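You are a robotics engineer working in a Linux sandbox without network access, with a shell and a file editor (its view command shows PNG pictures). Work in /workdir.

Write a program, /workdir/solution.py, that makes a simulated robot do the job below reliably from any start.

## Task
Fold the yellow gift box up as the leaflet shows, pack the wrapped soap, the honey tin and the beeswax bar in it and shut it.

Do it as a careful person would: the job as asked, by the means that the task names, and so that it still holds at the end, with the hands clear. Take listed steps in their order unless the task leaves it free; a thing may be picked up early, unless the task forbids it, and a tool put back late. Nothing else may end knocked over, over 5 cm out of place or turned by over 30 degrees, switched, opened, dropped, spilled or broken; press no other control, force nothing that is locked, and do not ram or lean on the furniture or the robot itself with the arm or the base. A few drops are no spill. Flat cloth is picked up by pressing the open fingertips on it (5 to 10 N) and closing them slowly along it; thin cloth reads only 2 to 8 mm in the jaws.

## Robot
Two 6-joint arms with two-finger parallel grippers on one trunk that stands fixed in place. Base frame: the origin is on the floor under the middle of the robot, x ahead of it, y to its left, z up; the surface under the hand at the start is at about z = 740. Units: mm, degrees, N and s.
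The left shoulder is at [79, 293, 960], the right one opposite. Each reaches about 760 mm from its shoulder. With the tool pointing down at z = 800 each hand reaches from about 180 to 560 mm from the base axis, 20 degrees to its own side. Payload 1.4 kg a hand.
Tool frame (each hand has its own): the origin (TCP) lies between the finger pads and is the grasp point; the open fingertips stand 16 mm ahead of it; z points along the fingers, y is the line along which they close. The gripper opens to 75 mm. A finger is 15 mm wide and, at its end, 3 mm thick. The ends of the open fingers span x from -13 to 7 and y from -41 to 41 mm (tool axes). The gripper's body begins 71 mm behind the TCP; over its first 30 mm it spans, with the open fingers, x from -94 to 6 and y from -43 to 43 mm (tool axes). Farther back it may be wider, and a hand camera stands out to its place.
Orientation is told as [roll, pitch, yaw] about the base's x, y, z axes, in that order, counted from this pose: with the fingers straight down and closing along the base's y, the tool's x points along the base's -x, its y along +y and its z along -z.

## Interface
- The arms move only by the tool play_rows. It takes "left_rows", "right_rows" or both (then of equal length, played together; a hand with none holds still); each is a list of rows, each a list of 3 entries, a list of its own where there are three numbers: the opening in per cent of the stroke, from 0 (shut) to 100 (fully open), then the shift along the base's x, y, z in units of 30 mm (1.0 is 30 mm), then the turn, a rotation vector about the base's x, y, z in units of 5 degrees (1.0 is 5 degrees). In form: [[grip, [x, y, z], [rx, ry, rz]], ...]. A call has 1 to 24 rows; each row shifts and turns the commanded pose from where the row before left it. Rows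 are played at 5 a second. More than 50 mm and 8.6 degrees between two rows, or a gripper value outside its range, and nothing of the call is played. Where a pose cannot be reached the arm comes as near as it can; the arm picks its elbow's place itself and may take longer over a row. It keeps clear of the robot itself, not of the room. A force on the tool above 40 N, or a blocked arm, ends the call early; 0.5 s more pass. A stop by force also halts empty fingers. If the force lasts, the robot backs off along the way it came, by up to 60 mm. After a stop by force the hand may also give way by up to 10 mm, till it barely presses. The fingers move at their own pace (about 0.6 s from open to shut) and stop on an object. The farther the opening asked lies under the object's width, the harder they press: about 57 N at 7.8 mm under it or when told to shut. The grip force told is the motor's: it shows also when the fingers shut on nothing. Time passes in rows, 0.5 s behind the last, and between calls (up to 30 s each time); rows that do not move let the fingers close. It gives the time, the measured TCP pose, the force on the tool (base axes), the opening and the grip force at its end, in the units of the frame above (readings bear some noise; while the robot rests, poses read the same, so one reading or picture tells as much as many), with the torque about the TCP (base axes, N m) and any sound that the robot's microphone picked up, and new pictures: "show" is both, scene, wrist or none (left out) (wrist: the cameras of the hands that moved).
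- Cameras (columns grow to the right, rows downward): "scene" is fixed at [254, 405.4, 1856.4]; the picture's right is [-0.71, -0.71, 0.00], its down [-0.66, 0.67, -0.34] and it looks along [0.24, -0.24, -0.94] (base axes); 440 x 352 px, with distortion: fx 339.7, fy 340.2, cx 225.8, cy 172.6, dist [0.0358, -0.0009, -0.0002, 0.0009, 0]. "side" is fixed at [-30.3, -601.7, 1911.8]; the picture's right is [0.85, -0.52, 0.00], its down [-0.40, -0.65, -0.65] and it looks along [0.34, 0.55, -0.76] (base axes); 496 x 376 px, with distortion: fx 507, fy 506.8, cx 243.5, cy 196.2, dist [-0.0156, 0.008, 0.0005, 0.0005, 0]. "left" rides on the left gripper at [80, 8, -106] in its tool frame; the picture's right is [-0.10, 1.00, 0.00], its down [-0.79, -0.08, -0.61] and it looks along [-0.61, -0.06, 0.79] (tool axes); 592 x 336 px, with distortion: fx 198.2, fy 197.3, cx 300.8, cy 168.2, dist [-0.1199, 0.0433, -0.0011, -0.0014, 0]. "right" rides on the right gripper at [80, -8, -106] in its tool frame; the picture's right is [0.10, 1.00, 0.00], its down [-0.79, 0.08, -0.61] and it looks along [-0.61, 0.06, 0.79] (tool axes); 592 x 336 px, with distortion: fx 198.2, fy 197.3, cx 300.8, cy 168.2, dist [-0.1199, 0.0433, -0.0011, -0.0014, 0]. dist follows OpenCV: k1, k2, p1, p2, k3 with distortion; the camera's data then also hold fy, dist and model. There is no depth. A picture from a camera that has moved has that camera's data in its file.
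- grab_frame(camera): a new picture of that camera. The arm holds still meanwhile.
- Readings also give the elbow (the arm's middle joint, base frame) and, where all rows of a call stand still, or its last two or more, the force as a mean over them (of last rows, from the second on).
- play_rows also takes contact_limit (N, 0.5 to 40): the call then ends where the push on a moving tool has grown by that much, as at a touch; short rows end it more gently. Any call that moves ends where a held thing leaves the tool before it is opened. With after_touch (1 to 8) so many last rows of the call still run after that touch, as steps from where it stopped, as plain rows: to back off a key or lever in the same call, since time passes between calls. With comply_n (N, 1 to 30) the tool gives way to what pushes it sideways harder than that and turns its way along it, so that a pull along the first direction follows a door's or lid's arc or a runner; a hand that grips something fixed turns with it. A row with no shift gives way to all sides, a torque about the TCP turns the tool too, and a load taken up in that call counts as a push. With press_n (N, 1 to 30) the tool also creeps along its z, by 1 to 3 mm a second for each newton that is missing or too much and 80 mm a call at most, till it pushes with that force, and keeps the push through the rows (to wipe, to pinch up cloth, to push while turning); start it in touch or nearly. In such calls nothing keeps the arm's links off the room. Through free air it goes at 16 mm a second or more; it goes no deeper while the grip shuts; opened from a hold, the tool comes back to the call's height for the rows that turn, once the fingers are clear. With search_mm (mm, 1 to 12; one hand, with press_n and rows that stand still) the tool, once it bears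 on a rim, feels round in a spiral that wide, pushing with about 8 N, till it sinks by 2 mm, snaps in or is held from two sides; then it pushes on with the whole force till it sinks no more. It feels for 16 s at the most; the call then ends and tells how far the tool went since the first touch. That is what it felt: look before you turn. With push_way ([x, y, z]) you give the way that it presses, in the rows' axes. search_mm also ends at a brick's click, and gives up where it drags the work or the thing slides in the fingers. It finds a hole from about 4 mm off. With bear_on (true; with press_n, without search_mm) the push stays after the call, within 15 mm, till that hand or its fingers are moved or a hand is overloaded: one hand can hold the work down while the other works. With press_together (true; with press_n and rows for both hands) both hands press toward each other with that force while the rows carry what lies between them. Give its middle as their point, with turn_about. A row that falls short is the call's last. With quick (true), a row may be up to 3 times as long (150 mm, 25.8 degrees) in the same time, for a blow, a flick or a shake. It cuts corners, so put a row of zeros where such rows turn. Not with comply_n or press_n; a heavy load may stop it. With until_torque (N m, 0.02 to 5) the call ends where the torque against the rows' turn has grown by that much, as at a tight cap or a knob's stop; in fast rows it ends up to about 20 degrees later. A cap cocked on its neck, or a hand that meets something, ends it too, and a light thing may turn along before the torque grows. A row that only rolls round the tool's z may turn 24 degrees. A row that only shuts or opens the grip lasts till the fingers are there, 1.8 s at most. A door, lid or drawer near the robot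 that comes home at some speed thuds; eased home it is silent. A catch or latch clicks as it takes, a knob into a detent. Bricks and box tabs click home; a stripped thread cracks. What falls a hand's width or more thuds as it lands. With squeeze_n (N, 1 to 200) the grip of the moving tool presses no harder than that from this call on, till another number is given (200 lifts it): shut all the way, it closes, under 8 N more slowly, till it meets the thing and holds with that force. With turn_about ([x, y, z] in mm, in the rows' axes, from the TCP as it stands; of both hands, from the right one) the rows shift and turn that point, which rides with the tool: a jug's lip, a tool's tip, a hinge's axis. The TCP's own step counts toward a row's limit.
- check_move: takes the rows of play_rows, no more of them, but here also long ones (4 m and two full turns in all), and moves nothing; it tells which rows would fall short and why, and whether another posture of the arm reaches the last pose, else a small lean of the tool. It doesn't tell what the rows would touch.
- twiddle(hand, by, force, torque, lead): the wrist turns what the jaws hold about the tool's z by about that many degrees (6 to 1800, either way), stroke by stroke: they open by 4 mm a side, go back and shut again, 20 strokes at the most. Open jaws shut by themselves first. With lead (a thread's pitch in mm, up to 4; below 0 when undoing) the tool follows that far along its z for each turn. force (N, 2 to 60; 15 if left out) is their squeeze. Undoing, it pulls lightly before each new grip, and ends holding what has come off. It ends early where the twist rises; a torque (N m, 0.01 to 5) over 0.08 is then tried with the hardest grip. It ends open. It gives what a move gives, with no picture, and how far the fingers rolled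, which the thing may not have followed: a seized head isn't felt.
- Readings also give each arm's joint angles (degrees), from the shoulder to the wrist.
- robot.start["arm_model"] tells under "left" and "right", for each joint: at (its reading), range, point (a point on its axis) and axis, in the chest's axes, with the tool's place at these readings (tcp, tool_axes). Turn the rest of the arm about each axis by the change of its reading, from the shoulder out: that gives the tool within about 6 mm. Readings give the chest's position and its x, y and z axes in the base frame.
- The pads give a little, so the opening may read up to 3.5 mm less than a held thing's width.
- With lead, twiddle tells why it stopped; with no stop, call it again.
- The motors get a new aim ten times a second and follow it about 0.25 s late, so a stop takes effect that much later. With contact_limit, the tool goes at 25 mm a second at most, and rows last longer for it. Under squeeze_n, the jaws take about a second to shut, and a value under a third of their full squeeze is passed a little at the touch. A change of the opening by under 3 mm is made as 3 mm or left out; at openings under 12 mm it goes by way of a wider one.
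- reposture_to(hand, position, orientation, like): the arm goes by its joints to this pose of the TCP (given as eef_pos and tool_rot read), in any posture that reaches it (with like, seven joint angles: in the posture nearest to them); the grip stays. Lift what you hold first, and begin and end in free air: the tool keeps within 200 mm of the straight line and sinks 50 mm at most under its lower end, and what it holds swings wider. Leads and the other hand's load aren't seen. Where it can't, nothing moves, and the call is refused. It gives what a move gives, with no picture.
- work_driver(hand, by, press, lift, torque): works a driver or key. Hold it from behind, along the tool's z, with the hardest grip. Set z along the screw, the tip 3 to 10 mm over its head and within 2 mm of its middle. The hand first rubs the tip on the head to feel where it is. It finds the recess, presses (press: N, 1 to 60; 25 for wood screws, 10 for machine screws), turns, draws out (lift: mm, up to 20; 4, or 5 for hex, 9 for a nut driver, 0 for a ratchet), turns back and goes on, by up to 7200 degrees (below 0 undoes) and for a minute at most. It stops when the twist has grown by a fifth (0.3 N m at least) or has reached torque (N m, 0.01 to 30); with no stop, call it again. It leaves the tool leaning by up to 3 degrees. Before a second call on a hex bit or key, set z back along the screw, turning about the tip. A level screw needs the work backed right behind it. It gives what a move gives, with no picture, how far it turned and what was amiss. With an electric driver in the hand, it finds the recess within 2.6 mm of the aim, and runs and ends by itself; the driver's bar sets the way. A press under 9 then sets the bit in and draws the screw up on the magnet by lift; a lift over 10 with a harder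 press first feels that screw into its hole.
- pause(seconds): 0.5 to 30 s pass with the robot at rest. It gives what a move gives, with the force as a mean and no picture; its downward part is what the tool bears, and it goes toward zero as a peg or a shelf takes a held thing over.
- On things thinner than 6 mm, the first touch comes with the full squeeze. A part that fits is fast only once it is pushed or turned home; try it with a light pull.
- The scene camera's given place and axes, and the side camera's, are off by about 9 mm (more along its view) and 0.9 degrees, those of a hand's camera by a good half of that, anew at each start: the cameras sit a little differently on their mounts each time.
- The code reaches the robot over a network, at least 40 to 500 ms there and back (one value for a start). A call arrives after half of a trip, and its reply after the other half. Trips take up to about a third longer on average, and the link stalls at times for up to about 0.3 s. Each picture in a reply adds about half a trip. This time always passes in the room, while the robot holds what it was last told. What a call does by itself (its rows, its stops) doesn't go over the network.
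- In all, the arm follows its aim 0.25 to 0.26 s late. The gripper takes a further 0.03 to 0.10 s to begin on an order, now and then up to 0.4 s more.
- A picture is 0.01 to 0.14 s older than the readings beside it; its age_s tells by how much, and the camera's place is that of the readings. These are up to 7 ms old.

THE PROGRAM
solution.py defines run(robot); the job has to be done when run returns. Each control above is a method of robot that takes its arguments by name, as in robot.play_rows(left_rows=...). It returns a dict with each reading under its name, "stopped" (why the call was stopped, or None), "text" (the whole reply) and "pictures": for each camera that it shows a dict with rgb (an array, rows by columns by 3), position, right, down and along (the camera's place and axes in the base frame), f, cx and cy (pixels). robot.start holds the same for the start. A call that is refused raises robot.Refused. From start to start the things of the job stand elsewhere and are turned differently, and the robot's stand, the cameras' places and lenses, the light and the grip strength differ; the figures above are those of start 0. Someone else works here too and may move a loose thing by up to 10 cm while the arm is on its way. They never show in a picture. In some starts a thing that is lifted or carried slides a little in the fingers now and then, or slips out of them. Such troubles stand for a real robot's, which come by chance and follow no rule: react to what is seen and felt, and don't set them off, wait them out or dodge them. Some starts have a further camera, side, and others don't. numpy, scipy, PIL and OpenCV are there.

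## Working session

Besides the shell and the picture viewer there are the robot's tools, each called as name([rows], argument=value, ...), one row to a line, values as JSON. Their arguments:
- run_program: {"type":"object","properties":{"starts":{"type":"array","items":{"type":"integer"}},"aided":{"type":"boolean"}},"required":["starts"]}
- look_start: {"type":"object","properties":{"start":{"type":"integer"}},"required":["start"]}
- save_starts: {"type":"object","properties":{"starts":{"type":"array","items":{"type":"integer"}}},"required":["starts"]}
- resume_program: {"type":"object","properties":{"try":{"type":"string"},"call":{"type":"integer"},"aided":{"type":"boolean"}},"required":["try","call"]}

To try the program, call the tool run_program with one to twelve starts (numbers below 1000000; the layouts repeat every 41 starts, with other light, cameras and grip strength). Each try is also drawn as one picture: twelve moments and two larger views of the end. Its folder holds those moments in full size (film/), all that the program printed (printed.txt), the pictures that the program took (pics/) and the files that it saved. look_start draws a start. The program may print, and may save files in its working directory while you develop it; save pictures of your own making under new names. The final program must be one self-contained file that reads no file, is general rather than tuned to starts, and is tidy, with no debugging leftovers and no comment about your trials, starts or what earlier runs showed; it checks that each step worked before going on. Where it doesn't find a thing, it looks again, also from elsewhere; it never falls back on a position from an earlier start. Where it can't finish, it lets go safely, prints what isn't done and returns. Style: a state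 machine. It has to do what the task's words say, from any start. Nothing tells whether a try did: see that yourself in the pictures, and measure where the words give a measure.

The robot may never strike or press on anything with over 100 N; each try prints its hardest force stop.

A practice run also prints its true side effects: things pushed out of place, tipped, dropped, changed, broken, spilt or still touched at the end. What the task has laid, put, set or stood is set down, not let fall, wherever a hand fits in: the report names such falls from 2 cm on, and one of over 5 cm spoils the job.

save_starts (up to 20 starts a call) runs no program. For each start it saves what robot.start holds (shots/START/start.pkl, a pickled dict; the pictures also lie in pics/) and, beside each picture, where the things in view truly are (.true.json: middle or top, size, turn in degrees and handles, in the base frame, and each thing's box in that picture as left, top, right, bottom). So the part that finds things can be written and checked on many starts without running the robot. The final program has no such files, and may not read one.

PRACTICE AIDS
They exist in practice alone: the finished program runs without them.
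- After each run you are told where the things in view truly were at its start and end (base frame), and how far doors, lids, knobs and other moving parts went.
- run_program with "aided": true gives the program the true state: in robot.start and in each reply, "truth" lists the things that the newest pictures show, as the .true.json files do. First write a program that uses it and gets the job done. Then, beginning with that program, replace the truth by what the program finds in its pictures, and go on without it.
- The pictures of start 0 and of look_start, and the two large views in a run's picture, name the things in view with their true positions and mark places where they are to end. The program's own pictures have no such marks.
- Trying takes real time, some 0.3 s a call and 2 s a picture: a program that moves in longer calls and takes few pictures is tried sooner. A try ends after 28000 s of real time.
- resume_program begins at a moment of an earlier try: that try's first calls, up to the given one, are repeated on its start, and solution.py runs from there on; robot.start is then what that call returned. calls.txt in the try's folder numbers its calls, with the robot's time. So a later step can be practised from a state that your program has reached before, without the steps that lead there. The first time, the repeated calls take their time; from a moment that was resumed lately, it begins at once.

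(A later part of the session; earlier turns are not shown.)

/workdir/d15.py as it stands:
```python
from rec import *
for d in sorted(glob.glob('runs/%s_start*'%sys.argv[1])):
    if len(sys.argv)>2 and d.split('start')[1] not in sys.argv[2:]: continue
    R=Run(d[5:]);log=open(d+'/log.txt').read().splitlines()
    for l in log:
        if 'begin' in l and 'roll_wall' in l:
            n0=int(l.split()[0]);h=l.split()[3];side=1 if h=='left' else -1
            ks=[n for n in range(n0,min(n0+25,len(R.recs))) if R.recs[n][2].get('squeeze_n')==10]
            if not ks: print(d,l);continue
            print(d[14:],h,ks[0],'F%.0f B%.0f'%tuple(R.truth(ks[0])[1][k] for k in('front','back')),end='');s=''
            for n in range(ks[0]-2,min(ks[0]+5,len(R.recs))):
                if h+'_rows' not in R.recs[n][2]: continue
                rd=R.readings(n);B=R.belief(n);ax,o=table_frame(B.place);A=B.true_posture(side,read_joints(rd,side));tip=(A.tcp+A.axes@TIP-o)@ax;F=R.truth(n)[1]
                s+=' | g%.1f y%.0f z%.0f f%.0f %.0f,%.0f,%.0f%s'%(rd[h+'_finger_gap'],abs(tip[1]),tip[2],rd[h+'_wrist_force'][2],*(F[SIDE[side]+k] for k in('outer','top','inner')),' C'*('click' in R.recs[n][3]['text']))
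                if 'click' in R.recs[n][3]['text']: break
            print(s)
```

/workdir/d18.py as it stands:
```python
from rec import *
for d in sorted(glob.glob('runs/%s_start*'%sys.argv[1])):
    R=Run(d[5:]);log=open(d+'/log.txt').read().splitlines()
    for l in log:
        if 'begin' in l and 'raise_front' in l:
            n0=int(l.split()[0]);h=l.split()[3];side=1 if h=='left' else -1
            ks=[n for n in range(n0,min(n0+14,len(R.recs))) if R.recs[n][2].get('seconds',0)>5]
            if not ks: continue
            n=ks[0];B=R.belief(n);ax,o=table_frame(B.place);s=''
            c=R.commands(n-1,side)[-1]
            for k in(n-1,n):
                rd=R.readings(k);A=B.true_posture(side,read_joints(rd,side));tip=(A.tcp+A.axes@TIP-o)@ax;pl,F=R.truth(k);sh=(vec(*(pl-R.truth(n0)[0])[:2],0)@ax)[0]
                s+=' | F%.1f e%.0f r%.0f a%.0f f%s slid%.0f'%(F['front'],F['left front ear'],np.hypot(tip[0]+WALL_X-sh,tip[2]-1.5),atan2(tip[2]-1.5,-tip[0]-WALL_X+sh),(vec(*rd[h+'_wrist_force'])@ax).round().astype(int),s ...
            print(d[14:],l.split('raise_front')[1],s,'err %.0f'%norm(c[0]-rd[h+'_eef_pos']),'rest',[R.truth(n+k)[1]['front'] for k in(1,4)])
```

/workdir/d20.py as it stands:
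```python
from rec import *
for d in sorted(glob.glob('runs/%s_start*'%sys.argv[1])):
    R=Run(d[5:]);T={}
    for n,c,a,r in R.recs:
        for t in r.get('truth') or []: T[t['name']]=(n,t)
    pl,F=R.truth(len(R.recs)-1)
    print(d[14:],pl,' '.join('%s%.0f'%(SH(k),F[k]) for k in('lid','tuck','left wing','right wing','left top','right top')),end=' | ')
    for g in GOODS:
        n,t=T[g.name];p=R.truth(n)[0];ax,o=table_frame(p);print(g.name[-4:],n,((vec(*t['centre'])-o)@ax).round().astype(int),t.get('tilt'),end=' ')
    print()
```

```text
truly, at the end (base frame, mm): yellow gift box middle [474.0, 130.0, 741.0], turned -50.0 degrees; wrapped soap middle [404.0, -59.0, 756.0], turned -75.0 degrees; yellow gift box inside top [478.0, 133.0, 743.0], turned -50.0 degrees; honey tin middle [237.0, -119.0, 757.0], turned -71.0 degrees; beeswax bar middle [360.0, -83.0, 756.0], turned -69.0 degrees; goods board middle [322.0, -91.0, 744.0], turned -71.0 degrees; yellow gift box front wall middle [435.0, 97.0, 778.0], turned to 89.2 degrees (shut 90.0, open 0.0); yellow gift box right front ear middle [507.0, 47.0, 777.0], turned to 89.5 degrees (shut 90.0, open 0.0); yellow gift box right inner wall middle [527.0, 68.0, 780.0], turned to 99.6 degrees (shut 90.0, open 0.0); yellow gift box right outer wall middle [532.0, 63.0, 778.0], turned to 89.7 degrees (shut 90.0, open 0.0); yellow gift box right wall top middle [530.0, 66.0, 815.0], turned to 79.8 degrees (shut 90.0, open 0.0); yellow gift box right back ear middle [552.0, 85.0, 777.0], turned to 89.5 degrees (shut 90.0, open 0.0); yellow gift box left inner wall middle [422.0, 192.0, 780.0], turned to 95.2 degrees (shut 90.0, open 0.0); yellow gift box left wall top middle [419.0, 195.0, 815.0], turned to 84.2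 degrees (shut 90.0, open 0.0); yellow gift box left outer wall middle [417.0, 198.0, 778.0], turned to 89.6 degrees (shut 90.0, open 0.0); yellow gift box right lid wing middle [580.0, 84.0, 864.0], turned to 5.7 degrees (shut 90.0, open 0.0)
truly, parts that move: yellow gift box right inner wall turns from 90 (shut) to 0 (open) degrees: 0 at the start, 0 to 110.7 on the way, 99.6 at the end; yellow gift box front wall turns from 90 (shut) to 0 (open) degrees: 0 at the start, 0 to 143.6 on the way, 89.2 at the end; yellow gift box right outer wall turns from 90 (shut) to 0 (open) degrees: -0 at the start, -0 to 90.3 on the way, 89.7 at the end; yellow gift box right front ear turns from 90 (shut) to 0 (open) degrees: -0 at the start, -19.2 to 140.2 on the way, 89.5 at the end; yellow gift box right wall top turns from 90 (shut) to 0 (open) degrees: 0 at the start, 0 to 88.5 on the way, 79.8 at the end; yellow gift box back wall turns from 90 (shut) to 0 (open) degrees: -0 at the start, -0.5 to 89.1 on the way, 89.1 at the end; yellow gift box right back ear turns from 90 (shut) to 0 (open) degrees: 0 at the start, 0 to 125.6 on the way, 89.5 at the end; yellow gift box left front ear turns from 90 (shut) to 0 (open) degrees: -0 at the start, -19.2 to 138.5 on the way, 89.5 at the end
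Trouble in packing: the right hand has stopped 12 mm short
Trouble in packing: the right hand has stopped 12 mm short
Trouble in packing: the right hand has stopped 11 mm short
Trouble in packing: the right hand has stopped 11 mm short
Trouble in packing: the right hand has stopped 10 mm short
stopped: too many troubles
t 529 in PACK beeswax bar

start 51: the program ran to its end; ended at 839 s after 458 calls; force stops 0; side effects: none; picture: runs/062_start51/film.png
truly, at the start (base frame, mm): yellow gift box middle [391.0, 277.0, 741.0], turned -58.0 degrees; wrapped soap middle [495.0, -97.0, 756.0], turned -15.0 degrees; yellow gift box inside top [394.0, 279.0, 743.0], turned -58.0 degrees; honey tin middle [457.0, -271.0, 757.0], turned -12.0 degrees; beeswax bar middle [476.0, -183.0, 756.0], turned -8.0 degrees; yellow gift box right front ear middle [374.0, 140.0, 741.0], turned to -0.0 degrees (shut 90.0, open 0.0); yellow gift box front wall middle [316.0, 231.0, 741.0], turned to -0.0 degrees (shut 90.0, open 0.0); yellow gift box right outer wall middle [457.0, 171.0, 741.0], turned to -0.0 degrees (shut 90.0, open 0.0); yellow gift box right wall top middle [478.0, 137.0, 741.0], turned to 0.0 degrees (shut 90.0, open 0.0); yellow gift box left front ear middle [261.0, 323.0, 741.0], turned to -0.0 degrees (shut 90.0, open 0.0); yellow gift box right inner wall middle [498.0, 104.0, 741.0], turned to 0.0 degrees (shut 90.0, open 0.0); yellow gift box right back ear middle [521.0, 231.0, 741.0], turned to 0.0 degrees (shut 90.0, open 0.0); yellow gift box back wall middle [466.0, 323.0, 741.0], turned to -0.0 degrees (shut 90.0, open 0.0); yellow gift box left outer wall middle [325.0, 383.0, 741.0], turned to -0.0 degrees (shut 90.0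, open 0.0); yellow gift box left wall top middle [304.0, 417.0, 741.0], turned to 0.0 degrees (shut 90.0, open 0.0); yellow gift box left back ear middle [408.0, 414.0, 741.0], turned to 0.0 degrees (shut 90.0, open 0.0)
truly, at the end (base frame, mm): yellow gift box inside top [520.0, 104.0, 743.0], turned -42.0 degrees; goods board middle [476.0, -183.0, 744.0], turned -12.0 degrees; yellow gift box left wall top middle [454.0, 158.0, 815.0], turned to 80.7 degrees (shut 90.0, open 0.0)
truly, parts that move: yellow gift box right front ear turns from 90 (shut) to 0 (open) degrees: -0 at the start, -45.2 to 141.7 on the way, 89.5 at the end; yellow gift box front wall turns from 90 (shut) to 0 (open) degrees: -0 at the start, -0 to 151.5 on the way, 89.3 at the end; yellow gift box right outer wall turns from 90 (shut) to 0 (open) degrees: -0 at the start, -0 to 90.3 on the way, 89.6 at the end; yellow gift box right wall top turns from 90 (shut) to 0 (open) degrees: 0 at the start, -0.9 to 99.3 on the way, 86.5 at the end; yellow gift box left front ear turns from 90 (shut) to 0 (open) degrees: -0 at the start, -45.2 to 145.2 on the way, 89.5 at the end; yellow gift box right inner wall turns from 90 (shut) to 0 (open) degrees: 0 at the start, -1.2 to 109.1 on the way, 92.9 at the end; yellow gift box right back ear turns from 90 (shut) to 0 (open) degrees: 0 at the start, 0 to 125.5 on the way, 89.4 at the end; yellow gift box back wall turns from 90 (shut) to 0 (open) degrees: -0 at the start, -0.7 to 91.1 on the way, 91 at the end
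The box is folded, packed and shut.
t 838 in DONE

start 55: the program ran to its end; ended at 767 s after 444 calls; force stops 0; side effects: none; picture: runs/062_start55/film.png
truly, at the start (base frame, mm): yellow gift box middle [446.0, 287.0, 741.0], turned -107.0 degrees; wrapped soap middle [426.0, -218.0, 756.0], turned 166.0 degrees; yellow gift box inside top [449.0, 286.0, 743.0], turned -107.0 degrees; honey tin middle [460.0, -43.0, 757.0], turned 169.0 degrees; beeswax bar middle [443.0, -131.0, 756.0], turned 173.0 degrees; yellow gift box right front ear middle [331.0, 210.0, 741.0], turned to -0.0 degrees (shut 90.0, open 0.0); yellow gift box right wall top middle [397.0, 129.0, 741.0], turned to 0.0 degrees (shut 90.0, open 0.0); yellow gift box right outer wall middle [408.0, 167.0, 741.0], turned to -0.0 degrees (shut 90.0, open 0.0); yellow gift box right inner wall middle [385.0, 92.0, 741.0], turned to 0.0 degrees (shut 90.0, open 0.0); yellow gift box front wall middle [362.0, 313.0, 741.0], turned to 0.0 degrees (shut 90.0, open 0.0); yellow gift box right back ear middle [496.0, 158.0, 741.0], turned to 0.0 degrees (shut 90.0, open 0.0); yellow gift box back wall middle [530.0, 261.0, 741.0], turned to -0.0 degrees (shut 90.0, open 0.0); yellow gift box left front ear middle [395.0, 415.0, 741.0], turned to -0.0 degrees (shut 90.0, open 0.0); yellow gift box right lid wing middle [580.0, 136.0, 741.0], turned to 0.0 degrees (shut 90.0, open 0.0); goods board middle [443.0, -131.0, 744.0], turned 169.0 degrees; yellow gift box left outer wall middle [483.0, 406.0, 741.0], turned to -0.0 degrees (shut 90.0, open 0.0)
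truly, at the end (base frame, mm): yellow gift box middle [516.0, 148.0, 741.0], turned -31.0 degrees; yellow gift box inside top [518.0, 151.0, 743.0], turned -31.0 degrees; yellow gift box left wall top middle [443.0, 192.0, 815.0], turned to 82.1 degrees (shut 90.0, open 0.0); goods board middle [443.0, -131.0, 744.0], turned 169.0 degrees; yellow gift box left outer wall middle [440.0, 194.0, 778.0], turned to 89.7 degrees (shut 90.0, open 0.0); yellow gift box left inner wall middle [446.0, 190.0, 780.0], turned to 97.3 degrees (shut 90.0, open 0.0)
truly, parts that move: yellow gift box right front ear turns from 90 (shut) to 0 (open) degrees: -0 at the start, -11.9 to 139.1 on the way, 89.5 at the end; yellow gift box right wall top turns from 90 (shut) to 0 (open) degrees: 0 at the start, -0.3 to 80.9 on the way, 76.1 at the end; yellow gift box right outer wall turns from 90 (shut) to 0 (open) degrees: -0 at the start, -5.9 to 90.3 on the way, 89.8 at the end; yellow gift box right inner wall turns from 90 (shut) to 0 (open) degrees: 0 at the start, -0.1 to 111.2 on the way, 103.2 at the end; yellow gift box front wall turns from 90 (shut) to 0 (open) degrees: 0 at the start, 0 to 140.8 on the way, 89.3 at the end; yellow gift box right back ear turns from 90 (shut) to 0 (open) degrees: 0 at the start, 0 to 130.8 on the way, 89.5 at the end; yellow gift box back wall turns from 90 (shut) to 0 (open) degrees: -0 at the start, -2 to 91.1 on the way, 91 at the end; yellow gift box left front ear turns from 90 (shut) to 0 (open) degrees: -0 at the start, -11.9 to 144.7 on the way, 89.5 at the end
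The box is folded, packed and shut.
t 765 in DONE

start 56: the program ran to its end; ended at 684 s after 436 calls; force stops 0; side effects: none; picture: runs/062_start56/film.png
truly, at the start (base frame, mm): yellow gift box middle [376.0, 353.0, 741.0], turned -107.0 degrees; wrapped soap middle [427.0, -14.0, 756.0], turned -3.0 degrees; yellow gift box inside top [380.0, 352.0, 743.0], turned -107.0 degrees; honey tin middle [426.0, -192.0, 757.0], turned 0.0 degrees; beeswax bar middle [427.0, -102.0, 756.0], turned 4.0 degrees; yellow gift box right outer wall middle [340.0, 233.0, 741.0], turned to -0.0 degrees (shut 90.0, open 0.0); yellow gift box right front ear middle [262.0, 275.0, 741.0], turned to -0.0 degrees (shut 90.0, open 0.0); yellow gift box right wall top middle [329.0, 195.0, 741.0], turned to 0.0 degrees (shut 90.0, open 0.0); yellow gift box right inner wall middle [317.0, 158.0, 741.0], turned to 0.0 degrees (shut 90.0, open 0.0); yellow gift box right back ear middle [428.0, 225.0, 741.0], turned to 0.0 degrees (shut 90.0, open 0.0); yellow gift box front wall middle [292.0, 378.0, 741.0], turned to 0.0 degrees (shut 90.0, open 0.0); goods board middle [427.0, -102.0, 744.0], turned 0.0 degrees; yellow gift box back wall middle [461.0, 327.0, 741.0], turned to -0.0 degrees (shut 90.0, open 0.0); yellow gift box right lid wing middle [512.0, 203.0, 741.0], turned to 0.0 degrees (shut 90.0, open 0.0); yellow gift box left front ear middle [325.0, 481.0, 741.0], turned to -0.0 degrees (shut 90.0, open 0.0); yellow gift box lid middle [543.0, 302.0, 741.0], turned to -0.0 degrees (shut 90.0, open 0.0)
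truly, at the end (base frame, mm): yellow gift box inside top [523.0, 153.0, 743.0], turned -32.0 degrees; yellow gift box left wall top middle [449.0, 196.0, 815.0], turned to 83.0 degrees (shut 90.0, open 0.0); yellow gift box left outer wall middle [447.0, 198.0, 778.0], turned to 89.7 degrees (shut 90.0, open 0.0); yellow gift box left inner wall middle [453.0, 194.0, 780.0], turned to 96.3 degrees (shut 90.0, open 0.0); yellow gift box left lid wing middle [460.0, 192.0, 786.0], turned to 95.0 degrees (shut 90.0, open 0.0); goods board middle [427.0, -102.0, 744.0], turned 0.0 degrees
truly, parts that move: yellow gift box right outer wall turns from 90 (shut) to 0 (open) degrees: -0 at the start, -0 to 90.3 on the way, 89.7 at the end; yellow gift box right front ear turns from 90 (shut) to 0 (open) degrees: -0 at the start, -27.9 to 142.5 on the way, 89.5 at the end; yellow gift box right wall top turns from 90 (shut) to 0 (open) degrees: 0 at the start, -0.4 to 91.3 on the way, 79.2 at the end; yellow gift box right inner wall turns from 90 (shut) to 0 (open) degrees: 0 at the start, -0.6 to 110.1 on the way, 100.1 at the end; yellow gift box right back ear turns from 90 (shut) to 0 (open) degrees: 0 at the start, 0 to 130.3 on the way, 89.5 at the end; yellow gift box front wall turns from 90 (shut) to 0 (open) degrees: 0 at the start, 0 to 147.1 on the way, 89.3 at the end; yellow gift box back wall turns from 90 (shut) to 0 (open) degrees: -0 at the start, -0.4 to 91.1 on the way, 91 at the end; yellow gift box right lid wing turns from 90 (shut) to 0 (open) degrees: 0 at the start, -4.7 to 164.7 on the way, 95.1 at the end
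The box is folded, packed and shut.
t 684 in DONE

start 58: the program ran to its end; ended at 659 s after 431 calls; force stops 0; side effects: none; picture: runs/062_start58/film.png
truly, at the start (base frame, mm): yellow gift box middle [316.0, 134.0, 741.0], turned -65.0 degrees; wrapped soap middle [493.0, -214.0, 756.0], turned -14.0 degrees; yellow gift box inside top [320.0, 136.0, 743.0], turned -65.0 degrees; honey tin middle [458.0, -389.0, 757.0], turned -11.0 degrees; beeswax bar middle [476.0, -300.0, 756.0], turned -7.0 degrees; yellow gift box right front ear middle [284.0, 0.0, 741.0], turned to -0.0 degrees (shut 90.0, open 0.0); yellow gift box front wall middle [237.0, 97.0, 741.0], turned to -0.0 degrees (shut 90.0, open 0.0); yellow gift box right outer wall middle [369.0, 21.0, 741.0], turned to -0.0 degrees (shut 90.0, open 0.0); yellow gift box right wall top middle [386.0, -15.0, 741.0], turned to 0.0 degrees (shut 90.0, open 0.0); yellow gift box right inner wall middle [403.0, -50.0, 741.0], turned to 0.0 degrees (shut 90.0, open 0.0); yellow gift box left front ear middle [192.0, 195.0, 741.0], turned to -0.0 degrees (shut 90.0, open 0.0); yellow gift box right back ear middle [440.0, 73.0, 741.0], turned to 0.0 degrees (shut 90.0, open 0.0); yellow gift box back wall middle [396.0, 171.0, 741.0], turned to -0.0 degrees (shut 90.0, open 0.0); goods board middle [476.0, -300.0, 744.0], turned -11.0 degrees; yellow gift box left outer wall middle [263.0, 247.0, 741.0], turned to -0.0 degrees (shut 90.0, open 0.0); yellow gift box left back ear middle [349.0, 268.0, 741.0], turned to 0.0 degrees (shut 90.0, open 0.0)
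truly, at the end (base frame, mm): yellow gift box inside top [557.0, 46.0, 743.0], turned -52.0 degrees; goods board middle [476.0, -300.0, 744.0], turned -11.0 degrees
truly, parts that move: yellow gift box right front ear turns from 90 (shut) to 0 (open) degrees: -0 at the start, -31.4 to 140.4 on the way, 89.5 at the end; yellow gift box front wall turns from 90 (shut) to 0 (open) degrees: -0 at the start, -0 to 148.1 on the way, 89.3 at the end; yellow gift box right outer wall turns from 90 (shut) to 0 (open) degrees: -0 at the start, -0 to 90.3 on the way, 89.7 at the end; yellow gift box right wall top turns from 90 (shut) to 0 (open) degrees: 0 at the start, -1.2 to 90.3 on the way, 80.8 at the end; yellow gift box right inner wall turns from 90 (shut) to 0 (open) degrees: 0 at the start, -1.2 to 112 on the way, 98.6 at the end; yellow gift box left front ear turns from 90 (shut) to 0 (open) degrees: -0 at the start, -31.4 to 140.2 on the way, 89.5 at the end; yellow gift box right back ear turns from 90 (shut) to 0 (open) degrees: 0 at the start, 0 to 126.6 on the way, 89.5 at the end; yellow gift box back wall turns from 90 (shut) to 0 (open) degrees: -0 at the start, -0.7 to 91.1 on the way, 91 at the end
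The box is folded, packed and shut.
t 659 in DONE

start 59: the program ran to its end; ended at 658 s after 445 calls; force stops 0; side effects: none; picture: runs/062_start59/film.png
truly, at the start (base frame, mm): yellow gift box middle [470.0, 228.0, 741.0], turned -109.0 degrees; wrapped soap middle [549.0, -193.0, 756.0], turned -119.0 degrees; yellow gift box inside top [474.0, 227.0, 743.0], turned -109.0 degrees; honey tin middle [389.0, -115.0, 757.0], turned -116.0 degrees; beeswax bar middle [470.0, -154.0, 756.0], turned -112.0 degrees; yellow gift box right front ear middle [354.0, 154.0, 741.0], turned to -0.0 degrees (shut 90.0, open 0.0); yellow gift box front wall middle [387.0, 256.0, 741.0], turned to 0.0 degrees (shut 90.0, open 0.0); yellow gift box right outer wall middle [430.0, 110.0, 741.0], turned to -0.0 degrees (shut 90.0, open 0.0); yellow gift box right wall top middle [418.0, 72.0, 741.0], turned to 0.0 degrees (shut 90.0, open 0.0); yellow gift box right inner wall middle [405.0, 35.0, 741.0], turned to 0.0 degrees (shut 90.0, open 0.0); yellow gift box right back ear middle [518.0, 98.0, 741.0], turned to 0.0 degrees (shut 90.0, open 0.0); yellow gift box back wall middle [554.0, 200.0, 741.0], turned to -0.0 degrees (shut 90.0, open 0.0); yellow gift box left front ear middle [423.0, 358.0, 741.0], turned to -0.0 degrees (shut 90.0, open 0.0); yellow gift box left outer wall middle [510.0, 347.0, 741.0], turned to -0.0 degrees (shut 90.0, open 0.0); yellow gift box right lid wing middle [601.0, 74.0, 741.0], turned to 0.0 degrees (shut 90.0, open 0.0); yellow gift box left back ear middle [587.0, 303.0, 741.0], turned to 0.0 degrees (shut 90.0, open 0.0)
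truly, at the end (base frame, mm): yellow gift box inside top [528.0, 103.0, 743.0], turned -42.0 degrees; goods board middle [470.0, -154.0, 744.0], turned -116.0 degrees; yellow gift box left wall top middle [462.0, 157.0, 815.0], turned to 82.5 degrees (shut 90.0, open 0.0)
truly, parts that move: yellow gift box right front ear turns from 90 (shut) to 0 (open) degrees: -0 at the start, -28 to 138.3 on the way, 89.5 at the end; yellow gift box front wall turns from 90 (shut) to 0 (open) degrees: 0 at the start, 0 to 147.4 on the way, 89.3 at the end; yellow gift box right outer wall turns from 90 (shut) to 0 (open) degrees: -0 at the start, -0 to 90.3 on the way, 89.7 at the end; yellow gift box right wall top turns from 90 (shut) to 0 (open) degrees: 0 at the start, -0.1 to 89.6 on the way, 80.2 at the end; yellow gift box right inner wall turns from 90 (shut) to 0 (open) degrees: 0 at the start, 0 to 111.9 on the way, 99.2 at the end; yellow gift box right back ear turns from 90 (shut) to 0 (open) degrees: 0 at the start, 0 to 125.4 on the way, 89.5 at the end; yellow gift box back wall turns from 90 (shut) to 0 (open) degrees: -0 at the start, -0.5 to 91.1 on the way, 91 at the end; yellow gift box left front ear turns from 90 (shut) to 0 (open) degrees: -0 at the start, -28 to 138.8 on the way, 89.5 at the end
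The box is folded, packed and shut.
t 658 in DONE

start 60: the program ran to its end; ended at 758 s after 472 calls; force stops 0; side effects: none; picture: runs/062_start60/film.png
truly, at the start (base frame, mm): yellow gift box middle [496.0, 274.0, 741.0], turned -118.0 degrees; wrapped soap middle [424.0, -158.0, 756.0], turned 77.0 degrees; yellow gift box inside top [500.0, 272.0, 743.0], turned -118.0 degrees; honey tin middle [599.0, -190.0, 757.0], turned 80.0 degrees; beeswax bar middle [510.0, -173.0, 756.0], turned 84.0 degrees; yellow gift box right front ear middle [370.0, 219.0, 741.0], turned to -0.0 degrees (shut 90.0, open 0.0); yellow gift box right wall top middle [419.0, 128.0, 741.0], turned to 0.0 degrees (shut 90.0, open 0.0); yellow gift box right inner wall middle [401.0, 94.0, 741.0], turned to 0.0 degrees (shut 90.0, open 0.0); yellow gift box right outer wall middle [438.0, 163.0, 741.0], turned to -0.0 degrees (shut 90.0, open 0.0); yellow gift box front wall middle [419.0, 315.0, 741.0], turned to 0.0 degrees (shut 90.0, open 0.0); yellow gift box right back ear middle [522.0, 138.0, 741.0], turned to 0.0 degrees (shut 90.0, open 0.0); yellow gift box left front ear middle [471.0, 409.0, 741.0], turned to -0.0 degrees (shut 90.0, open 0.0); yellow gift box back wall middle [574.0, 232.0, 741.0], turned to -0.0 degrees (shut 90.0, open 0.0); goods board middle [510.0, -173.0, 744.0], turned 80.0 degrees; yellow gift box right lid wing middle [601.0, 101.0, 741.0], turned to 0.0 degrees (shut 90.0, open 0.0); yellow gift box left outer wall middle [555.0, 384.0, 741.0], turned to -0.0 degrees (shut 90.0, open 0.0)
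truly, at the end (base frame, mm): yellow gift box inside top [573.0, 27.0, 743.0], turned -51.0 degrees; goods board middle [510.0, -173.0, 744.0], turned 80.0 degrees
truly, parts that move: yellow gift box right front ear turns from 90 (shut) to 0 (open) degrees: -0 at the start, -70.9 to 136.6 on the way, 89.5 at the end; yellow gift box right wall top turns from 90 (shut) to 0 (open) degrees: 0 at the start, -0.3 to 91.3 on the way, 80.4 at the end; yellow gift box right inner wall turns from 90 (shut) to 0 (open) degrees: 0 at the start, -0.7 to 111.6 on the way, 98.9 at the end; yellow gift box right outer wall turns from 90 (shut) to 0 (open) degrees: -0 at the start, -0 to 90.3 on the way, 89.7 at the end; yellow gift box front wall turns from 90 (shut) to 0 (open) degrees: 0 at the start, 0 to 156.3 on the way, 89.3 at the end; yellow gift box right back ear turns from 90 (shut) to 0 (open) degrees: 0 at the start, 0 to 125.4 on the way, 89.5 at the end; yellow gift box left front ear turns from 90 (shut) to 0 (open) degrees: -0 at the start, -61.8 to 141.8 on the way, 89.5 at the end; yellow gift box back wall turns from 90 (shut) to 0 (open) degrees: -0 at the start, -0.4 to 91.1 on the way, 91 at the end
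The box is folded, packed and shut.
t 758 in DONE

start 61: the program ran to its end; ended at 805 s after 468 calls; force stops 0; side effects: none; picture: runs/062_start61/film.png
truly, at the start (base frame, mm): yellow gift box middle [437.0, 162.0, 741.0], turned -106.0 degrees; wrapped soap middle [490.0, -229.0, 756.0], turned 107.0 degrees; yellow gift box inside top [441.0, 161.0, 743.0], turned -106.0 degrees; honey tin middle [658.0, -169.0, 757.0], turned 110.0 degrees; beeswax bar middle [573.0, -199.0, 756.0], turned 114.0 degrees; yellow gift box right front ear middle [325.0, 82.0, 741.0], turned to -0.0 degrees (shut 90.0, open 0.0); yellow gift box front wall middle [353.0, 186.0, 741.0], turned to 0.0 degrees (shut 90.0, open 0.0); yellow gift box right outer wall middle [403.0, 41.0, 741.0], turned to -0.0 degrees (shut 90.0, open 0.0); yellow gift box right wall top middle [392.0, 3.0, 741.0], turned to 0.0 degrees (shut 90.0, open 0.0); yellow gift box right inner wall middle [382.0, -34.0, 741.0], turned to 0.0 degrees (shut 90.0, open 0.0); yellow gift box left front ear middle [383.0, 289.0, 741.0], turned to -0.0 degrees (shut 90.0, open 0.0); yellow gift box right back ear middle [491.0, 35.0, 741.0], turned to 0.0 degrees (shut 90.0, open 0.0); yellow gift box back wall middle [522.0, 138.0, 741.0], turned to -0.0 degrees (shut 90.0, open 0.0); yellow gift box left outer wall middle [471.0, 282.0, 741.0], turned to -0.0 degrees (shut 90.0, open 0.0); yellow gift box left wall top middle [482.0, 320.0, 741.0], turned to 0.0 degrees (shut 90.0, open 0.0); yellow gift box right lid wing middle [576.0, 15.0, 741.0], turned to 0.0 degrees (shut 90.0, open 0.0)
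truly, at the end (base frame, mm): yellow gift box inside top [524.0, 117.0, 743.0], turned -42.0 degrees; yellow gift box left wall top middle [458.0, 171.0, 815.0], turned to 82.4 degrees (shut 90.0, open 0.0)
truly, parts that move: yellow gift box right front ear turns from 90 (shut) to 0 (open) degrees: -0 at the start, -30.1 to 139.8 on the way, 89.5 at the end; yellow gift box front wall turns from 90 (shut) to 0 (open) degrees: 0 at the start, 0 to 147.8 on the way, 89.3 at the end; yellow gift box right outer wall turns from 90 (shut) to 0 (open) degrees: -0 at the start, -0 to 90.3 on the way, 89.8 at the end; yellow gift box right wall top turns from 90 (shut) to 0 (open) degrees: 0 at the start, -0.8 to 88.3 on the way, 76.8 at the end; yellow gift box right inner wall turns from 90 (shut) to 0 (open) degrees: 0 at the start, -0.9 to 111.4 on the way, 102.5 at the end; yellow gift box left front ear turns from 90 (shut) to 0 (open) degrees: -0 at the start, -30.1 to 145.9 on the way, 89.5 at the end; yellow gift box right back ear turns from 90 (shut) to 0 (open) degrees: 0 at the start, 0 to 126.7 on the way, 89.5 at the end; yellow gift box back wall turns from 90 (shut) to 0 (open) degrees: -0 at the start, -0.6 to 91.1 on the way, 91 at the end
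Trouble in rolling a side wall in: a move was cut short: stopped in row 4 (left hand): the held thing left the tool; the commanded pose is now the measured one
The box is folded, packed and shut.
t 804 in DONE

start 63: the program ran to its end; ended at 288 s after 129 calls; force stops 0; side effects: none; picture: runs/062_start63/film.png
truly, at the start (base frame, mm): yellow gift box middle [435.0, 96.0, 741.0], turned -93.0 degrees; wrapped soap middle [448.0, -253.0, 756.0], turned 29.0 degrees; yellow gift box inside top [439.0, 95.0, 743.0], turned -93.0 degrees; honey tin middle [542.0, -404.0, 757.0], turned 32.0 degrees; beeswax bar middle [494.0, -328.0, 756.0], turned 36.0 degrees; yellow gift box right front ear middle [343.0, -8.0, 741.0], turned to -0.0 degrees (shut 90.0, open 0.0); yellow gift box front wall middle [347.0, 99.0, 741.0], turned to 0.0 degrees (shut 90.0, open 0.0); yellow gift box right outer wall middle [429.0, -29.0, 741.0], turned to -0.0 degrees (shut 90.0, open 0.0); yellow gift box right wall top middle [427.0, -69.0, 741.0], turned to 0.0 degrees (shut 90.0, open 0.0); yellow gift box left front ear middle [353.0, 207.0, 741.0], turned to -0.0 degrees (shut 90.0, open 0.0); yellow gift box right inner wall middle [426.0, -108.0, 741.0], turned to 0.0 degrees (shut 90.0, open 0.0); yellow gift box right back ear middle [516.0, -16.0, 741.0], turned to 0.0 degrees (shut 90.0, open 0.0); yellow gift box left outer wall middle [440.0, 221.0, 741.0], turned to -0.0 degrees (shut 90.0, open 0.0); yellow gift box back wall middle [523.0, 92.0, 741.0], turned to -0.0 degrees (shut 90.0, open 0.0); yellow gift box left wall top middle [442.0, 260.0, 741.0], turned to 0.0 degrees (shut 90.0, open 0.0); yellow gift box left back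 ear middle [526.0, 199.0, 741.0], turned to 0.0 degrees (shut 90.0, open 0.0)
truly, at the end (base frame, mm): yellow gift box middle [526.0, 72.0, 742.0], turned -135.0 degrees; wrapped soap middle [448.0, -253.0, 756.0], turned 29.0 degrees; yellow gift box inside top [528.0, 69.0, 743.0], turned -135.0 degrees; honey tin middle [542.0, -404.0, 757.0], turned 32.0 degrees; beeswax bar middle [494.0, -328.0, 756.0], turned 36.0 degrees; goods board middle [494.0, -328.0, 744.0], turned 32.0 degrees
truly, parts that move: yellow gift box right front ear turns from 90 (shut) to 0 (open) degrees: -0 at the start, -0 to -0 on the way, 0 at the end; yellow gift box front wall turns from 90 (shut) to 0 (open) degrees: 0 at the start, 0 to 59.6 on the way, 22.1 at the end; yellow gift box right outer wall turns from 90 (shut) to 0 (open) degrees: -0 at the start, -0 to 0.1 on the way, 0 at the end; yellow gift box right wall top turns from 90 (shut) to 0 (open) degrees: 0 at the start, 0 to 0 on the way, -0 at the end; yellow gift box left front ear turns from 90 (shut) to 0 (open) degrees: -0 at the start, -0 to -0 on the way, 0 at the end; yellow gift box right inner wall turns from 90 (shut) to 0 (open) degrees: 0 at the start, 0 to 0 on the way, -0 at the end; yellow gift box right back ear turns from 90 (shut) to 0 (open) degrees: 0 at the start, 0 to 0.1 on the way, 0.1 at the end; yellow gift box left outer wall turns from 90 (shut) to 0 (open) degrees: -0 at the start, -0 to -0 on the way, 0 at the end
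Trouble in raising the front wall: there is no place with room for the front wall
Trouble in raising the front wall: there is no place with room for the front wall
Trouble in raising the front wall: there is no place with room for the front wall
Not done: raising the front wall keeps failing. Side walls latched: 0 of 2. Goods not packed: wrapped soap, beeswax bar, honey tin. Lid at 3 of 90 degrees.
t 288 in RAISE_FRONT

start 64: the program ran to its end; ended at 709 s after 372 calls; force stops 3, the hardest at 40 N; side effects: gift box left back ear is still touched; gift box front is still touched; gift box lid is still touched; picture: runs/062_start64/film.png
truly, at the start (base frame, mm): yellow gift box middle [302.0, 236.0, 741.0], turned -115.0 degrees; wrapped soap middle [500.0, -244.0, 756.0], turned -148.0 degrees; yellow gift box inside top [305.0, 234.0, 743.0], turned -115.0 degrees; honey tin middle [399.0, -97.0, 757.0], turned -145.0 degrees; beeswax bar middle [450.0, -171.0, 756.0], turned -141.0 degrees; yellow gift box back wall middle [382.0, 199.0, 741.0], turned to -0.0 degrees (shut 90.0, open 0.0); yellow gift box right back ear middle [334.0, 102.0, 741.0], turned to 0.0 degrees (shut 90.0, open 0.0); yellow gift box right outer wall middle [249.0, 123.0, 741.0], turned to -0.0 degrees (shut 90.0, open 0.0); yellow gift box lid middle [460.0, 162.0, 741.0], turned to -0.0 degrees (shut 90.0, open 0.0); yellow gift box front wall middle [222.0, 273.0, 741.0], turned to 0.0 degrees (shut 90.0, open 0.0); yellow gift box left back ear middle [426.0, 297.0, 741.0], turned to 0.0 degrees (shut 90.0, open 0.0); yellow gift box left outer wall middle [355.0, 349.0, 741.0], turned to -0.0 degrees (shut 90.0, open 0.0); yellow gift box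 right wall top middle [232.0, 87.0, 741.0], turned to 0.0 degrees (shut 90.0, open 0.0); yellow gift box right lid wing middle [415.0, 68.0, 741.0], turned to 0.0 degrees (shut 90.0, open 0.0); goods board middle [450.0, -171.0, 744.0], turned -145.0 degrees; yellow gift box right front ear middle [178.0, 175.0, 741.0], turned to -0.0 degrees (shut 90.0, open 0.0)
truly, at the end (base frame, mm): yellow gift box middle [451.0, 189.0, 742.0], turned -73.0 degrees; wrapped soap middle [500.0, -244.0, 756.0], turned -148.0 degrees; yellow gift box inside top [455.0, 190.0, 744.0], turned -73.0 degrees; honey tin middle [399.0, -97.0, 757.0], turned -145.0 degrees; beeswax bar middle [450.0, -171.0, 756.0], turned -141.0 degrees; yellow gift box right front ear middle [447.0, 98.0, 777.0], turned to 89.4 degrees (shut 90.0, open 0.0); yellow gift box right outer wall middle [476.0, 104.0, 779.0], turned to 89.6 degrees (shut 90.0, open 0.0); yellow gift box right inner wall middle [474.0, 111.0, 779.0], turned to 90.5 degrees (shut 90.0, open 0.0); yellow gift box left back ear middle [454.0, 277.0, 777.0], turned to 92.0 degrees (shut 90.0, open 0.0); yellow gift box left front ear middle [397.0, 264.0, 778.0], turned to 82.9 degrees (shut 90.0, open 0.0); yellow gift box right wall top middle [475.0, 107.0, 815.0], turned to 88.9 degrees (shut 90.0, open 0.0); yellow gift box left outer wall middle [416.0, 304.0, 759.0], turned to 27.6 degrees (shut 90.0, open 0.0); yellow gift box left wall top middle [406.0, 338.0, 778.0], turned to -0.9 degrees (shut 90.0, open 0.0); yellow gift box left lid wing middle [471.0, 303.0, 865.0], turned to -1.4 degrees (shut 90.0, open 0.0); yellow gift box back wall middle [500.0, 203.0, 779.0], turned to 90.7 degrees (shut 90.0, open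 0.0); yellow gift box front wall middle [401.0, 173.0, 778.0], turned to 88.5 degrees (shut 90.0, open 0.0)
truly, parts that move: yellow gift box back wall turns from 90 (shut) to 0 (open) degrees: -0 at the start, -0.5 to 91.1 on the way, 90.7 at the end; yellow gift box right back ear turns from 90 (shut) to 0 (open) degrees: 0 at the start, 0 to 127.1 on the way, 89.5 at the end; yellow gift box right outer wall turns from 90 (shut) to 0 (open) degrees: -0 at the start, -0 to 90.3 on the way, 89.6 at the end; yellow gift box lid turns from 90 (shut) to 0 (open) degrees: -0 at the start, -14.4 to 6.1 on the way, -1.9 at the end; yellow gift box front wall turns from 90 (shut) to 0 (open) degrees: 0 at the start, 0 to 143.1 on the way, 88.5 at the end; yellow gift box left back ear turns from 90 (shut) to 0 (open) degrees: 0 at the start, 0 to 143 on the way, 92 at the end; yellow gift box left outer wall turns from 90 (shut) to 0 (open) degrees: -0 at the start, -0 to 68.6 on the way, 27.6 at the end; yellow gift box right wall top turns from 90 (shut) to 0 (open) degrees: 0 at the start, -0.4 to 91.7 on the way, 88.9 at the end
Trouble in creasing the front wall: a move was cut short: stopped in row 21 (left hand): the force on the tool passed its limit at 40 N (the readings are from after the stop); the commanded pose is now the measured one
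Trouble in rolling a side wall in: a move was cut short: stopped in row 9 (right hand): the arm was blocked; the commanded pose is now the measured one
Trouble in rolling a side wall in: the right fingers are 0.0 mm apart, not 0.8 to 5
Trouble in rolling a side wall in: a move was cut short: stopped in row 2 (right hand): the force on the tool passed its limit at 40 N (the readings are from after the stop); the commanded pose is now the measured one
Trouble in rolling a side wall in: a move was cut short: stopped in row 2 (right hand): the force on the tool passed its limit at 40 N (the readings are from after the stop); the commanded pose is now the measured one
stopped: too many troubles
t 709 in ROLL_WALL -1
```

```bash
cd /workdir; python d20.py 062; python d18.py 062; python d15.py 062
```

```text
45 [487. 138.  18.] Lid-0 Tk-0 Lw0 Rw4 Lt0 Rt29 | soap 375 [-159 -299   16] 0  bar 375 [ -84 -255   16] 0  tin 375 [  -6 -208   17] 0 
47 [ 224. -363.    7.] Lid-1 Tk-0 Lw0 Rw4 Lt0 Rt-4 | soap 341 [239 103  16] 0  bar 341 [315 147  16] 0  tin 341 [392 193  17] 0 
50 [474. 130.  40.] Lid-0 Tk0 Lw-0 Rw6 Lt84 Rt80 | soap 363 [-175 -100   16] 0  bar 363 [-224  -90   16] 0  tin 363 [-342  -38   17] 0 
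51 [518. 101.  48.] Lid91 Tk88 Lw96 Rw95 Lt81 Rt86 | soap 453 [ -1 -20  11] 0  bar 451 [ 1 32 11] 0  tin 453 [ -2 -15  29] 0 
55 [516. 148.  59.] Lid91 Tk88 Lw97 Rw95 Lt82 Rt76 | soap 439 [  0 -20  11] 0  bar 437 [ 6 33 11] 0  tin 439 [ -2 -15  29] 0 
56 [521. 150.  58.] Lid91 Tk88 Lw95 Rw95 Lt83 Rt79 | soap 430 [ -1 -19  11] 0  bar 430 [ 0 36 11] 0  tin 431 [  3 -13  29] 0 
58 [554.  43.  38.] Lid91 Tk88 Lw95 Rw94 Lt81 Rt81 | soap 426 [ -1 -19  11] 0  bar 424 [-3 33 11] 0  tin 426 [  0 -14  29] 0 
59 [525. 100.  48.] Lid91 Tk88 Lw96 Rw96 Lt82 Rt80 | soap 440 [  2 -22  11] 0  bar 438 [ 5 30 11] 0  tin 440 [  3 -16  29] 0 
60 [570.  24.  39.] Lid91 Tk88 Lw95 Rw94 Lt83 Rt80 | soap 467 [  4 -20  11] 0  bar 466 [ 4 30 11] 0  tin 467 [  6 -15  29] 0 
61 [521. 114.  48.] Lid91 Tk88 Lw95 Rw94 Lt82 Rt77 | soap 461 [  5 -18  11] 0  bar 461 [ 5 34 11] 0  tin 463 [  7 -17  29] 0 
63 [526.  72. -45.] Lid-0 Tk0 Lw0 Rw0 Lt-0 Rt-0 | soap 129 [ 175 -285   16] 0  bar 129 [ 260 -305   16] 0  tin 129 [ 348 -325   17] 0 
64 [452. 189.  16.] Lid-2 Tk0 Lw-1 Rw5 Lt-1 Rt89 | soap 372 [ -73 -429   16] 0  bar 372 [-101 -346   16] 0  tin 372 [-130 -260   17] 0 
45  [16, 70, 35]  | F142.6 e-15 r52 a143 f[-3  1 10] slid15 | F143.1 e-18 r52 a144 f[-4  0  9] slid15 err 33 rest [84.6, 84.6]
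47  [16, 70, 35]  | F139.1 e-8 r45 a140 f[-6 -2 10] slid25 | F139.4 e-9 r45 a140 f[-5 -1  9] slid25 err 29 rest [82.2, 82.2]
50  [25, 70, 35]  | F143.1 e-17 r53 a143 f[-7 -3 10] slid14 | F143.6 e-19 r53 a144 f[-6 -1 11] slid14 err 37 rest [84.9, 84.9]
51  [7, -120, -20]  | F141.4 e-13 r44 a136 f[-6 -1  9] slid21 | F141.9 e-14 r44 a137 f[-5 -1  9] slid21 err 22 rest [84.0, 83.9]
51  [25, 70, -20]  | F148.4 e-31 r62 a147 f[-8  1 12] slid0 | F151.5 e-45 r62 a150 f[-4 -1 10] slid0 err 35 rest [89.9, 89.8]
55  [25, 70, 35]  | F140.4 e-11 r47 a141 f[-7 -2 10] slid20 | F140.8 e-12 r47 a142 f[-5 -2 10] slid20 err 36 rest [83.3, 83.2]
56  [7, 70, -20]  | F146.0 e-24 r56 a143 f[-3  1 10] slid5 | F147.1 e-28 r56 a144 f[-5  0 10] slid5 err 39 rest [87.2, 87.2]
58  [25, 90, 35]  | F146.5 e-26 r60 a147 f[-7  0 11] slid0 | F148.1 e-31 r60 a149 f[-6  1 12] slid0 err 49 rest [87.7, 87.7]
59  [25, 70, 35]  | F134.6 e-0 r31 a142 f[-9 -2  8] slid28 | F134.9 e-1 r31 a142 f[-6 -1  7] slid28 err 26 rest [79.0, 78.9]
59  [25, 90, 35]  | F145.9 e-24 r60 a146 f[-9 -2 11] slid0 | F147.4 e-28 r60 a148 f[-7 -1 11] slid0 err 41 rest [87.5, 87.5]
60  [25, 70, 35]  | F139.5 e-8 r44 a144 f[-1  2  9] slid18 | F139.9 e-10 r44 a144 f[-5 -1 10] slid18 err 36 rest [82.7, 82.7]
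60  [25, 90, 35]  | F151.4 e-43 r69 a156 f[-12 -10  10] slid12 | F156.3 e-62 r71 a161 f[-6 -4  8] slid13 err 35 rest [92.9, 92.9]
61  [25, 70, 35]  | F138.2 e-6 r42 a139 f[-9 -1  9] slid23 | F138.5 e-7 r42 a139 f[-4  0  8] slid23 err 31 rest [81.7, 81.7]
61  [25, -100, 35]  | F146.7 e-26 r61 a145 f[-7  0 10] slid0 | F147.8 e-30 r61 a146 f[-5  1 11] slid0 err 27 rest [87.9, 87.9]
63  [25, 70, 35]  | F0.8 e0 r50 a-1 f[-9  3  7] slid59 | F0.8 e0 r50 a-0 f[-9  3  4] slid59 err 57 rest [12.3, 12.3]
63  [25, -100, 35]  | F5.9 e0 r61 a2 f[-19   3   4] slid53 | F5.8 e0 r61 a2 f[-10   4   4] slid53 err 73 rest [22.2, 22.1]
64  [25, 90, 35]  | F142.7 e-15 r51 a142 f[-9 -4 12] slid13 | F143.1 e-18 r51 a142 f[-5 -2 10] slid13 err 34 rest [84.8, 84.7]
45 right 215 F85 B88 | g39.7 y70 z35 f1 90,69,78 | g8.4 y84 z24 f1 90,68,112 | g9.0 y84 z24 f1 90,67,112 | g9.2 y84 z10 f13 90,69,111 | g9.2 y84 z10 f14 90,69,111 | g8.4 y85 z24 f1 90,65,115 | g8.8 y85 z24 f-0 90,65,115
runs/062_start45 261 413.4   begin right roll_wall []
45 right 337 F85 B67 | g38.0 y71 z54 f8 91,-7,131 | g8.4 y85 z42 f2 90,55,124 | g8.8 y85 z42 f2 90,58,121 | g9.9 y84 z15 f9 90,60,120 | g9.7 y84 z11 f8 90,61,119 | g8.4 y87 z11 f1 90,57,122 | g8.8 y87 z11 f0 90,59,121
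47 right 217 F83 B88 | g40.5 y69 z36 f2 90,74,70 | g8.5 y83 z28 f3 90,68,112 | g8.8 y82 z28 f2 90,68,112 | g9.5 y84 z11 f14 90,72,108 | g9.5 y84 z10 f12 90,72,108 | g8.5 y82 z25 f0 90,67,113 | g8.8 y82 z25 f-1 90,67,113
runs/062_start47 259 399.4   begin right roll_wall []
runs/062_start47 298 461.6   begin right roll_wall []
runs/062_start47 325 519.9 TROUBLE the box does not look as expected ['roll_wall', 'station', 'bring', 'hold', 'f', 'begin', 'f', 'look']
50 right 229 F85 B87 | g39.6 y69 z37 f2 90,88,55 | g8.5 y83 z29 f2 90,69,111 | g9.0 y83 z29 f1 90,69,111 | g9.9 y80 z9 f8 90,81,99 C
50 left 244 F88 B88 | g40.2 y69 z33 f1 90,99,45 | g8.5 y81 z27 f1 90,70,110 | g9.2 y82 z26 f2 90,70,110 | g9.4 y84 z10 f12 90,85,95 C
51 right 251 F86 B88 | g40.0 y70 z38 f0 90,99,42 | g8.6 y83 z30 f3 90,71,109 | g9.0 y83 z30 f3 90,71,109 | g9.4 y85 z7 f12 90,87,93 C
51 left 266 F89 B89 | g40.0 y70 z34 f4 90,100,45 | g8.6 y84 z27 f6 90,70,110 | g9.0 y84 z27 f6 90,70,110 | g9.4 y85 z10 f8 90,82,98 C
55 right 237 F84 B88 | g39.6 y69 z37 f1 90,81,64 | g8.4 y83 z31 f3 90,69,111 | g9.1 y83 z31 f2 90,69,111 | g9.4 y81 z8 f9 90,80,100 C
55 left 252 F88 B88 | g40.1 y69 z34 f1 90,100,44 | g8.6 y82 z27 f4 90,68,112 | g9.1 y81 z27 f2 90,69,111 | g9.4 y83 z9 f10 90,84,96 C
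56 right 222 F88 B87 | g40.2 y69 z39 f2 90,91,51 | g8.4 y82 z32 f3 90,70,110 | g9.0 y82 z32 f3 90,70,110 | g9.2 y82 z9 f12 90,84,96 C
56 left 237 F88 B87 | g40.0 y71 z34 f3 90,100,45 | g8.6 y84 z29 f4 90,72,108 | g9.0 y84 z29 f4 90,72,108 | g9.4 y85 z10 f10 90,84,96 C
58 right 223 F88 B88 | g39.0 y72 z34 f0 90,90,55 | g8.4 y84 z27 f3 90,68,112 | g9.0 y84 z27 f2 90,68,112 | g9.4 y86 z8 f12 90,83,98 C
58 left 238 F88 B88 | g40.0 y71 z31 f2 90,99,47 | g8.5 y83 z24 f5 90,68,112 | g9.0 y84 z24 f4 90,68,112 | g9.4 y84 z8 f10 90,83,97 C
59 right 237 F86 B88 | g40.0 y69 z38 f1 90,90,54 | g8.6 y83 z29 f2 90,68,112 | g9.0 y83 z29 f2 90,68,112 | g9.4 y84 z9 f10 90,83,97 C
59 left 252 F88 B88 | g39.6 y69 z34 f3 90,100,45 | g8.6 y83 z27 f6 90,71,109 | g9.0 y83 z27 f5 90,71,109 | g9.4 y84 z9 f11 90,84,97 C
60 right 264 F88 B89 | g40.3 y68 z37 f2 90,91,51 | g8.6 y81 z31 f2 90,68,112 | g9.1 y81 z31 f2 90,68,112 | g9.4 y83 z9 f10 90,83,98 C
60 left 279 F88 B89 | g40.3 y70 z31 f2 90,100,46 | g8.6 y82 z26 f6 90,72,108 | g9.1 y83 z26 f5 90,72,108 | g9.4 y84 z8 f9 90,83,97 C
61 right 239 F88 B88 | g40.0 y70 z31 f0 90,88,59 | g8.5 y83 z24 f2 90,69,111 | g8.9 y83 z24 f0 90,69,111 | g9.2 y83 z8 f11 90,80,100 C
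runs/062_start61 247 442.7   begin left roll_wall []
61 left 278 F88 B88 | g38.9 y75 z29 f2 88,73,78 | g8.5 y87 z20 f0 90,69,111 | g8.9 y87 z20 f1 90,69,111 | g9.2 y87 z10 f11 90,83,98 C
64 right 233 F85 B88 | g40.0 y72 z37 f1 90,88,55 | g8.4 y85 z29 f2 90,68,112 | g9.0 y85 z29 f1 90,68,112 | g9.3 y86 z18 f1 90,81,99 C
64 right 316 F89 B91 | g40.3 y73 z23 f-1 90,81,99 | g8.4 y85 z16 f0 90,80,100 | g9.0 y84 z17 f-0 90,80,100 | g9.3 y88 z10 f11 90,80,100 | g9.3 y88 z10 f11 90,80,100 | g8.4 y85 z22 f0 90,81,100 | g9.3 y85 z22 f-0 90,81,100
64 right 357 F88 B90 | g40.3 y73 z24 f-1 90,87,93 | g8.4 y80 z16 f-0 90,87,94 | g9.3 y80 z16 f-0 90,86,94 | g9.6 y82 z11 f10 90,86,94 | g9.3 y82 z10 f10 90,86,94 | g8.7 y80 z28 f-1 90,88,92 | g9.3 y80 z28 f-0 90,88,92
```

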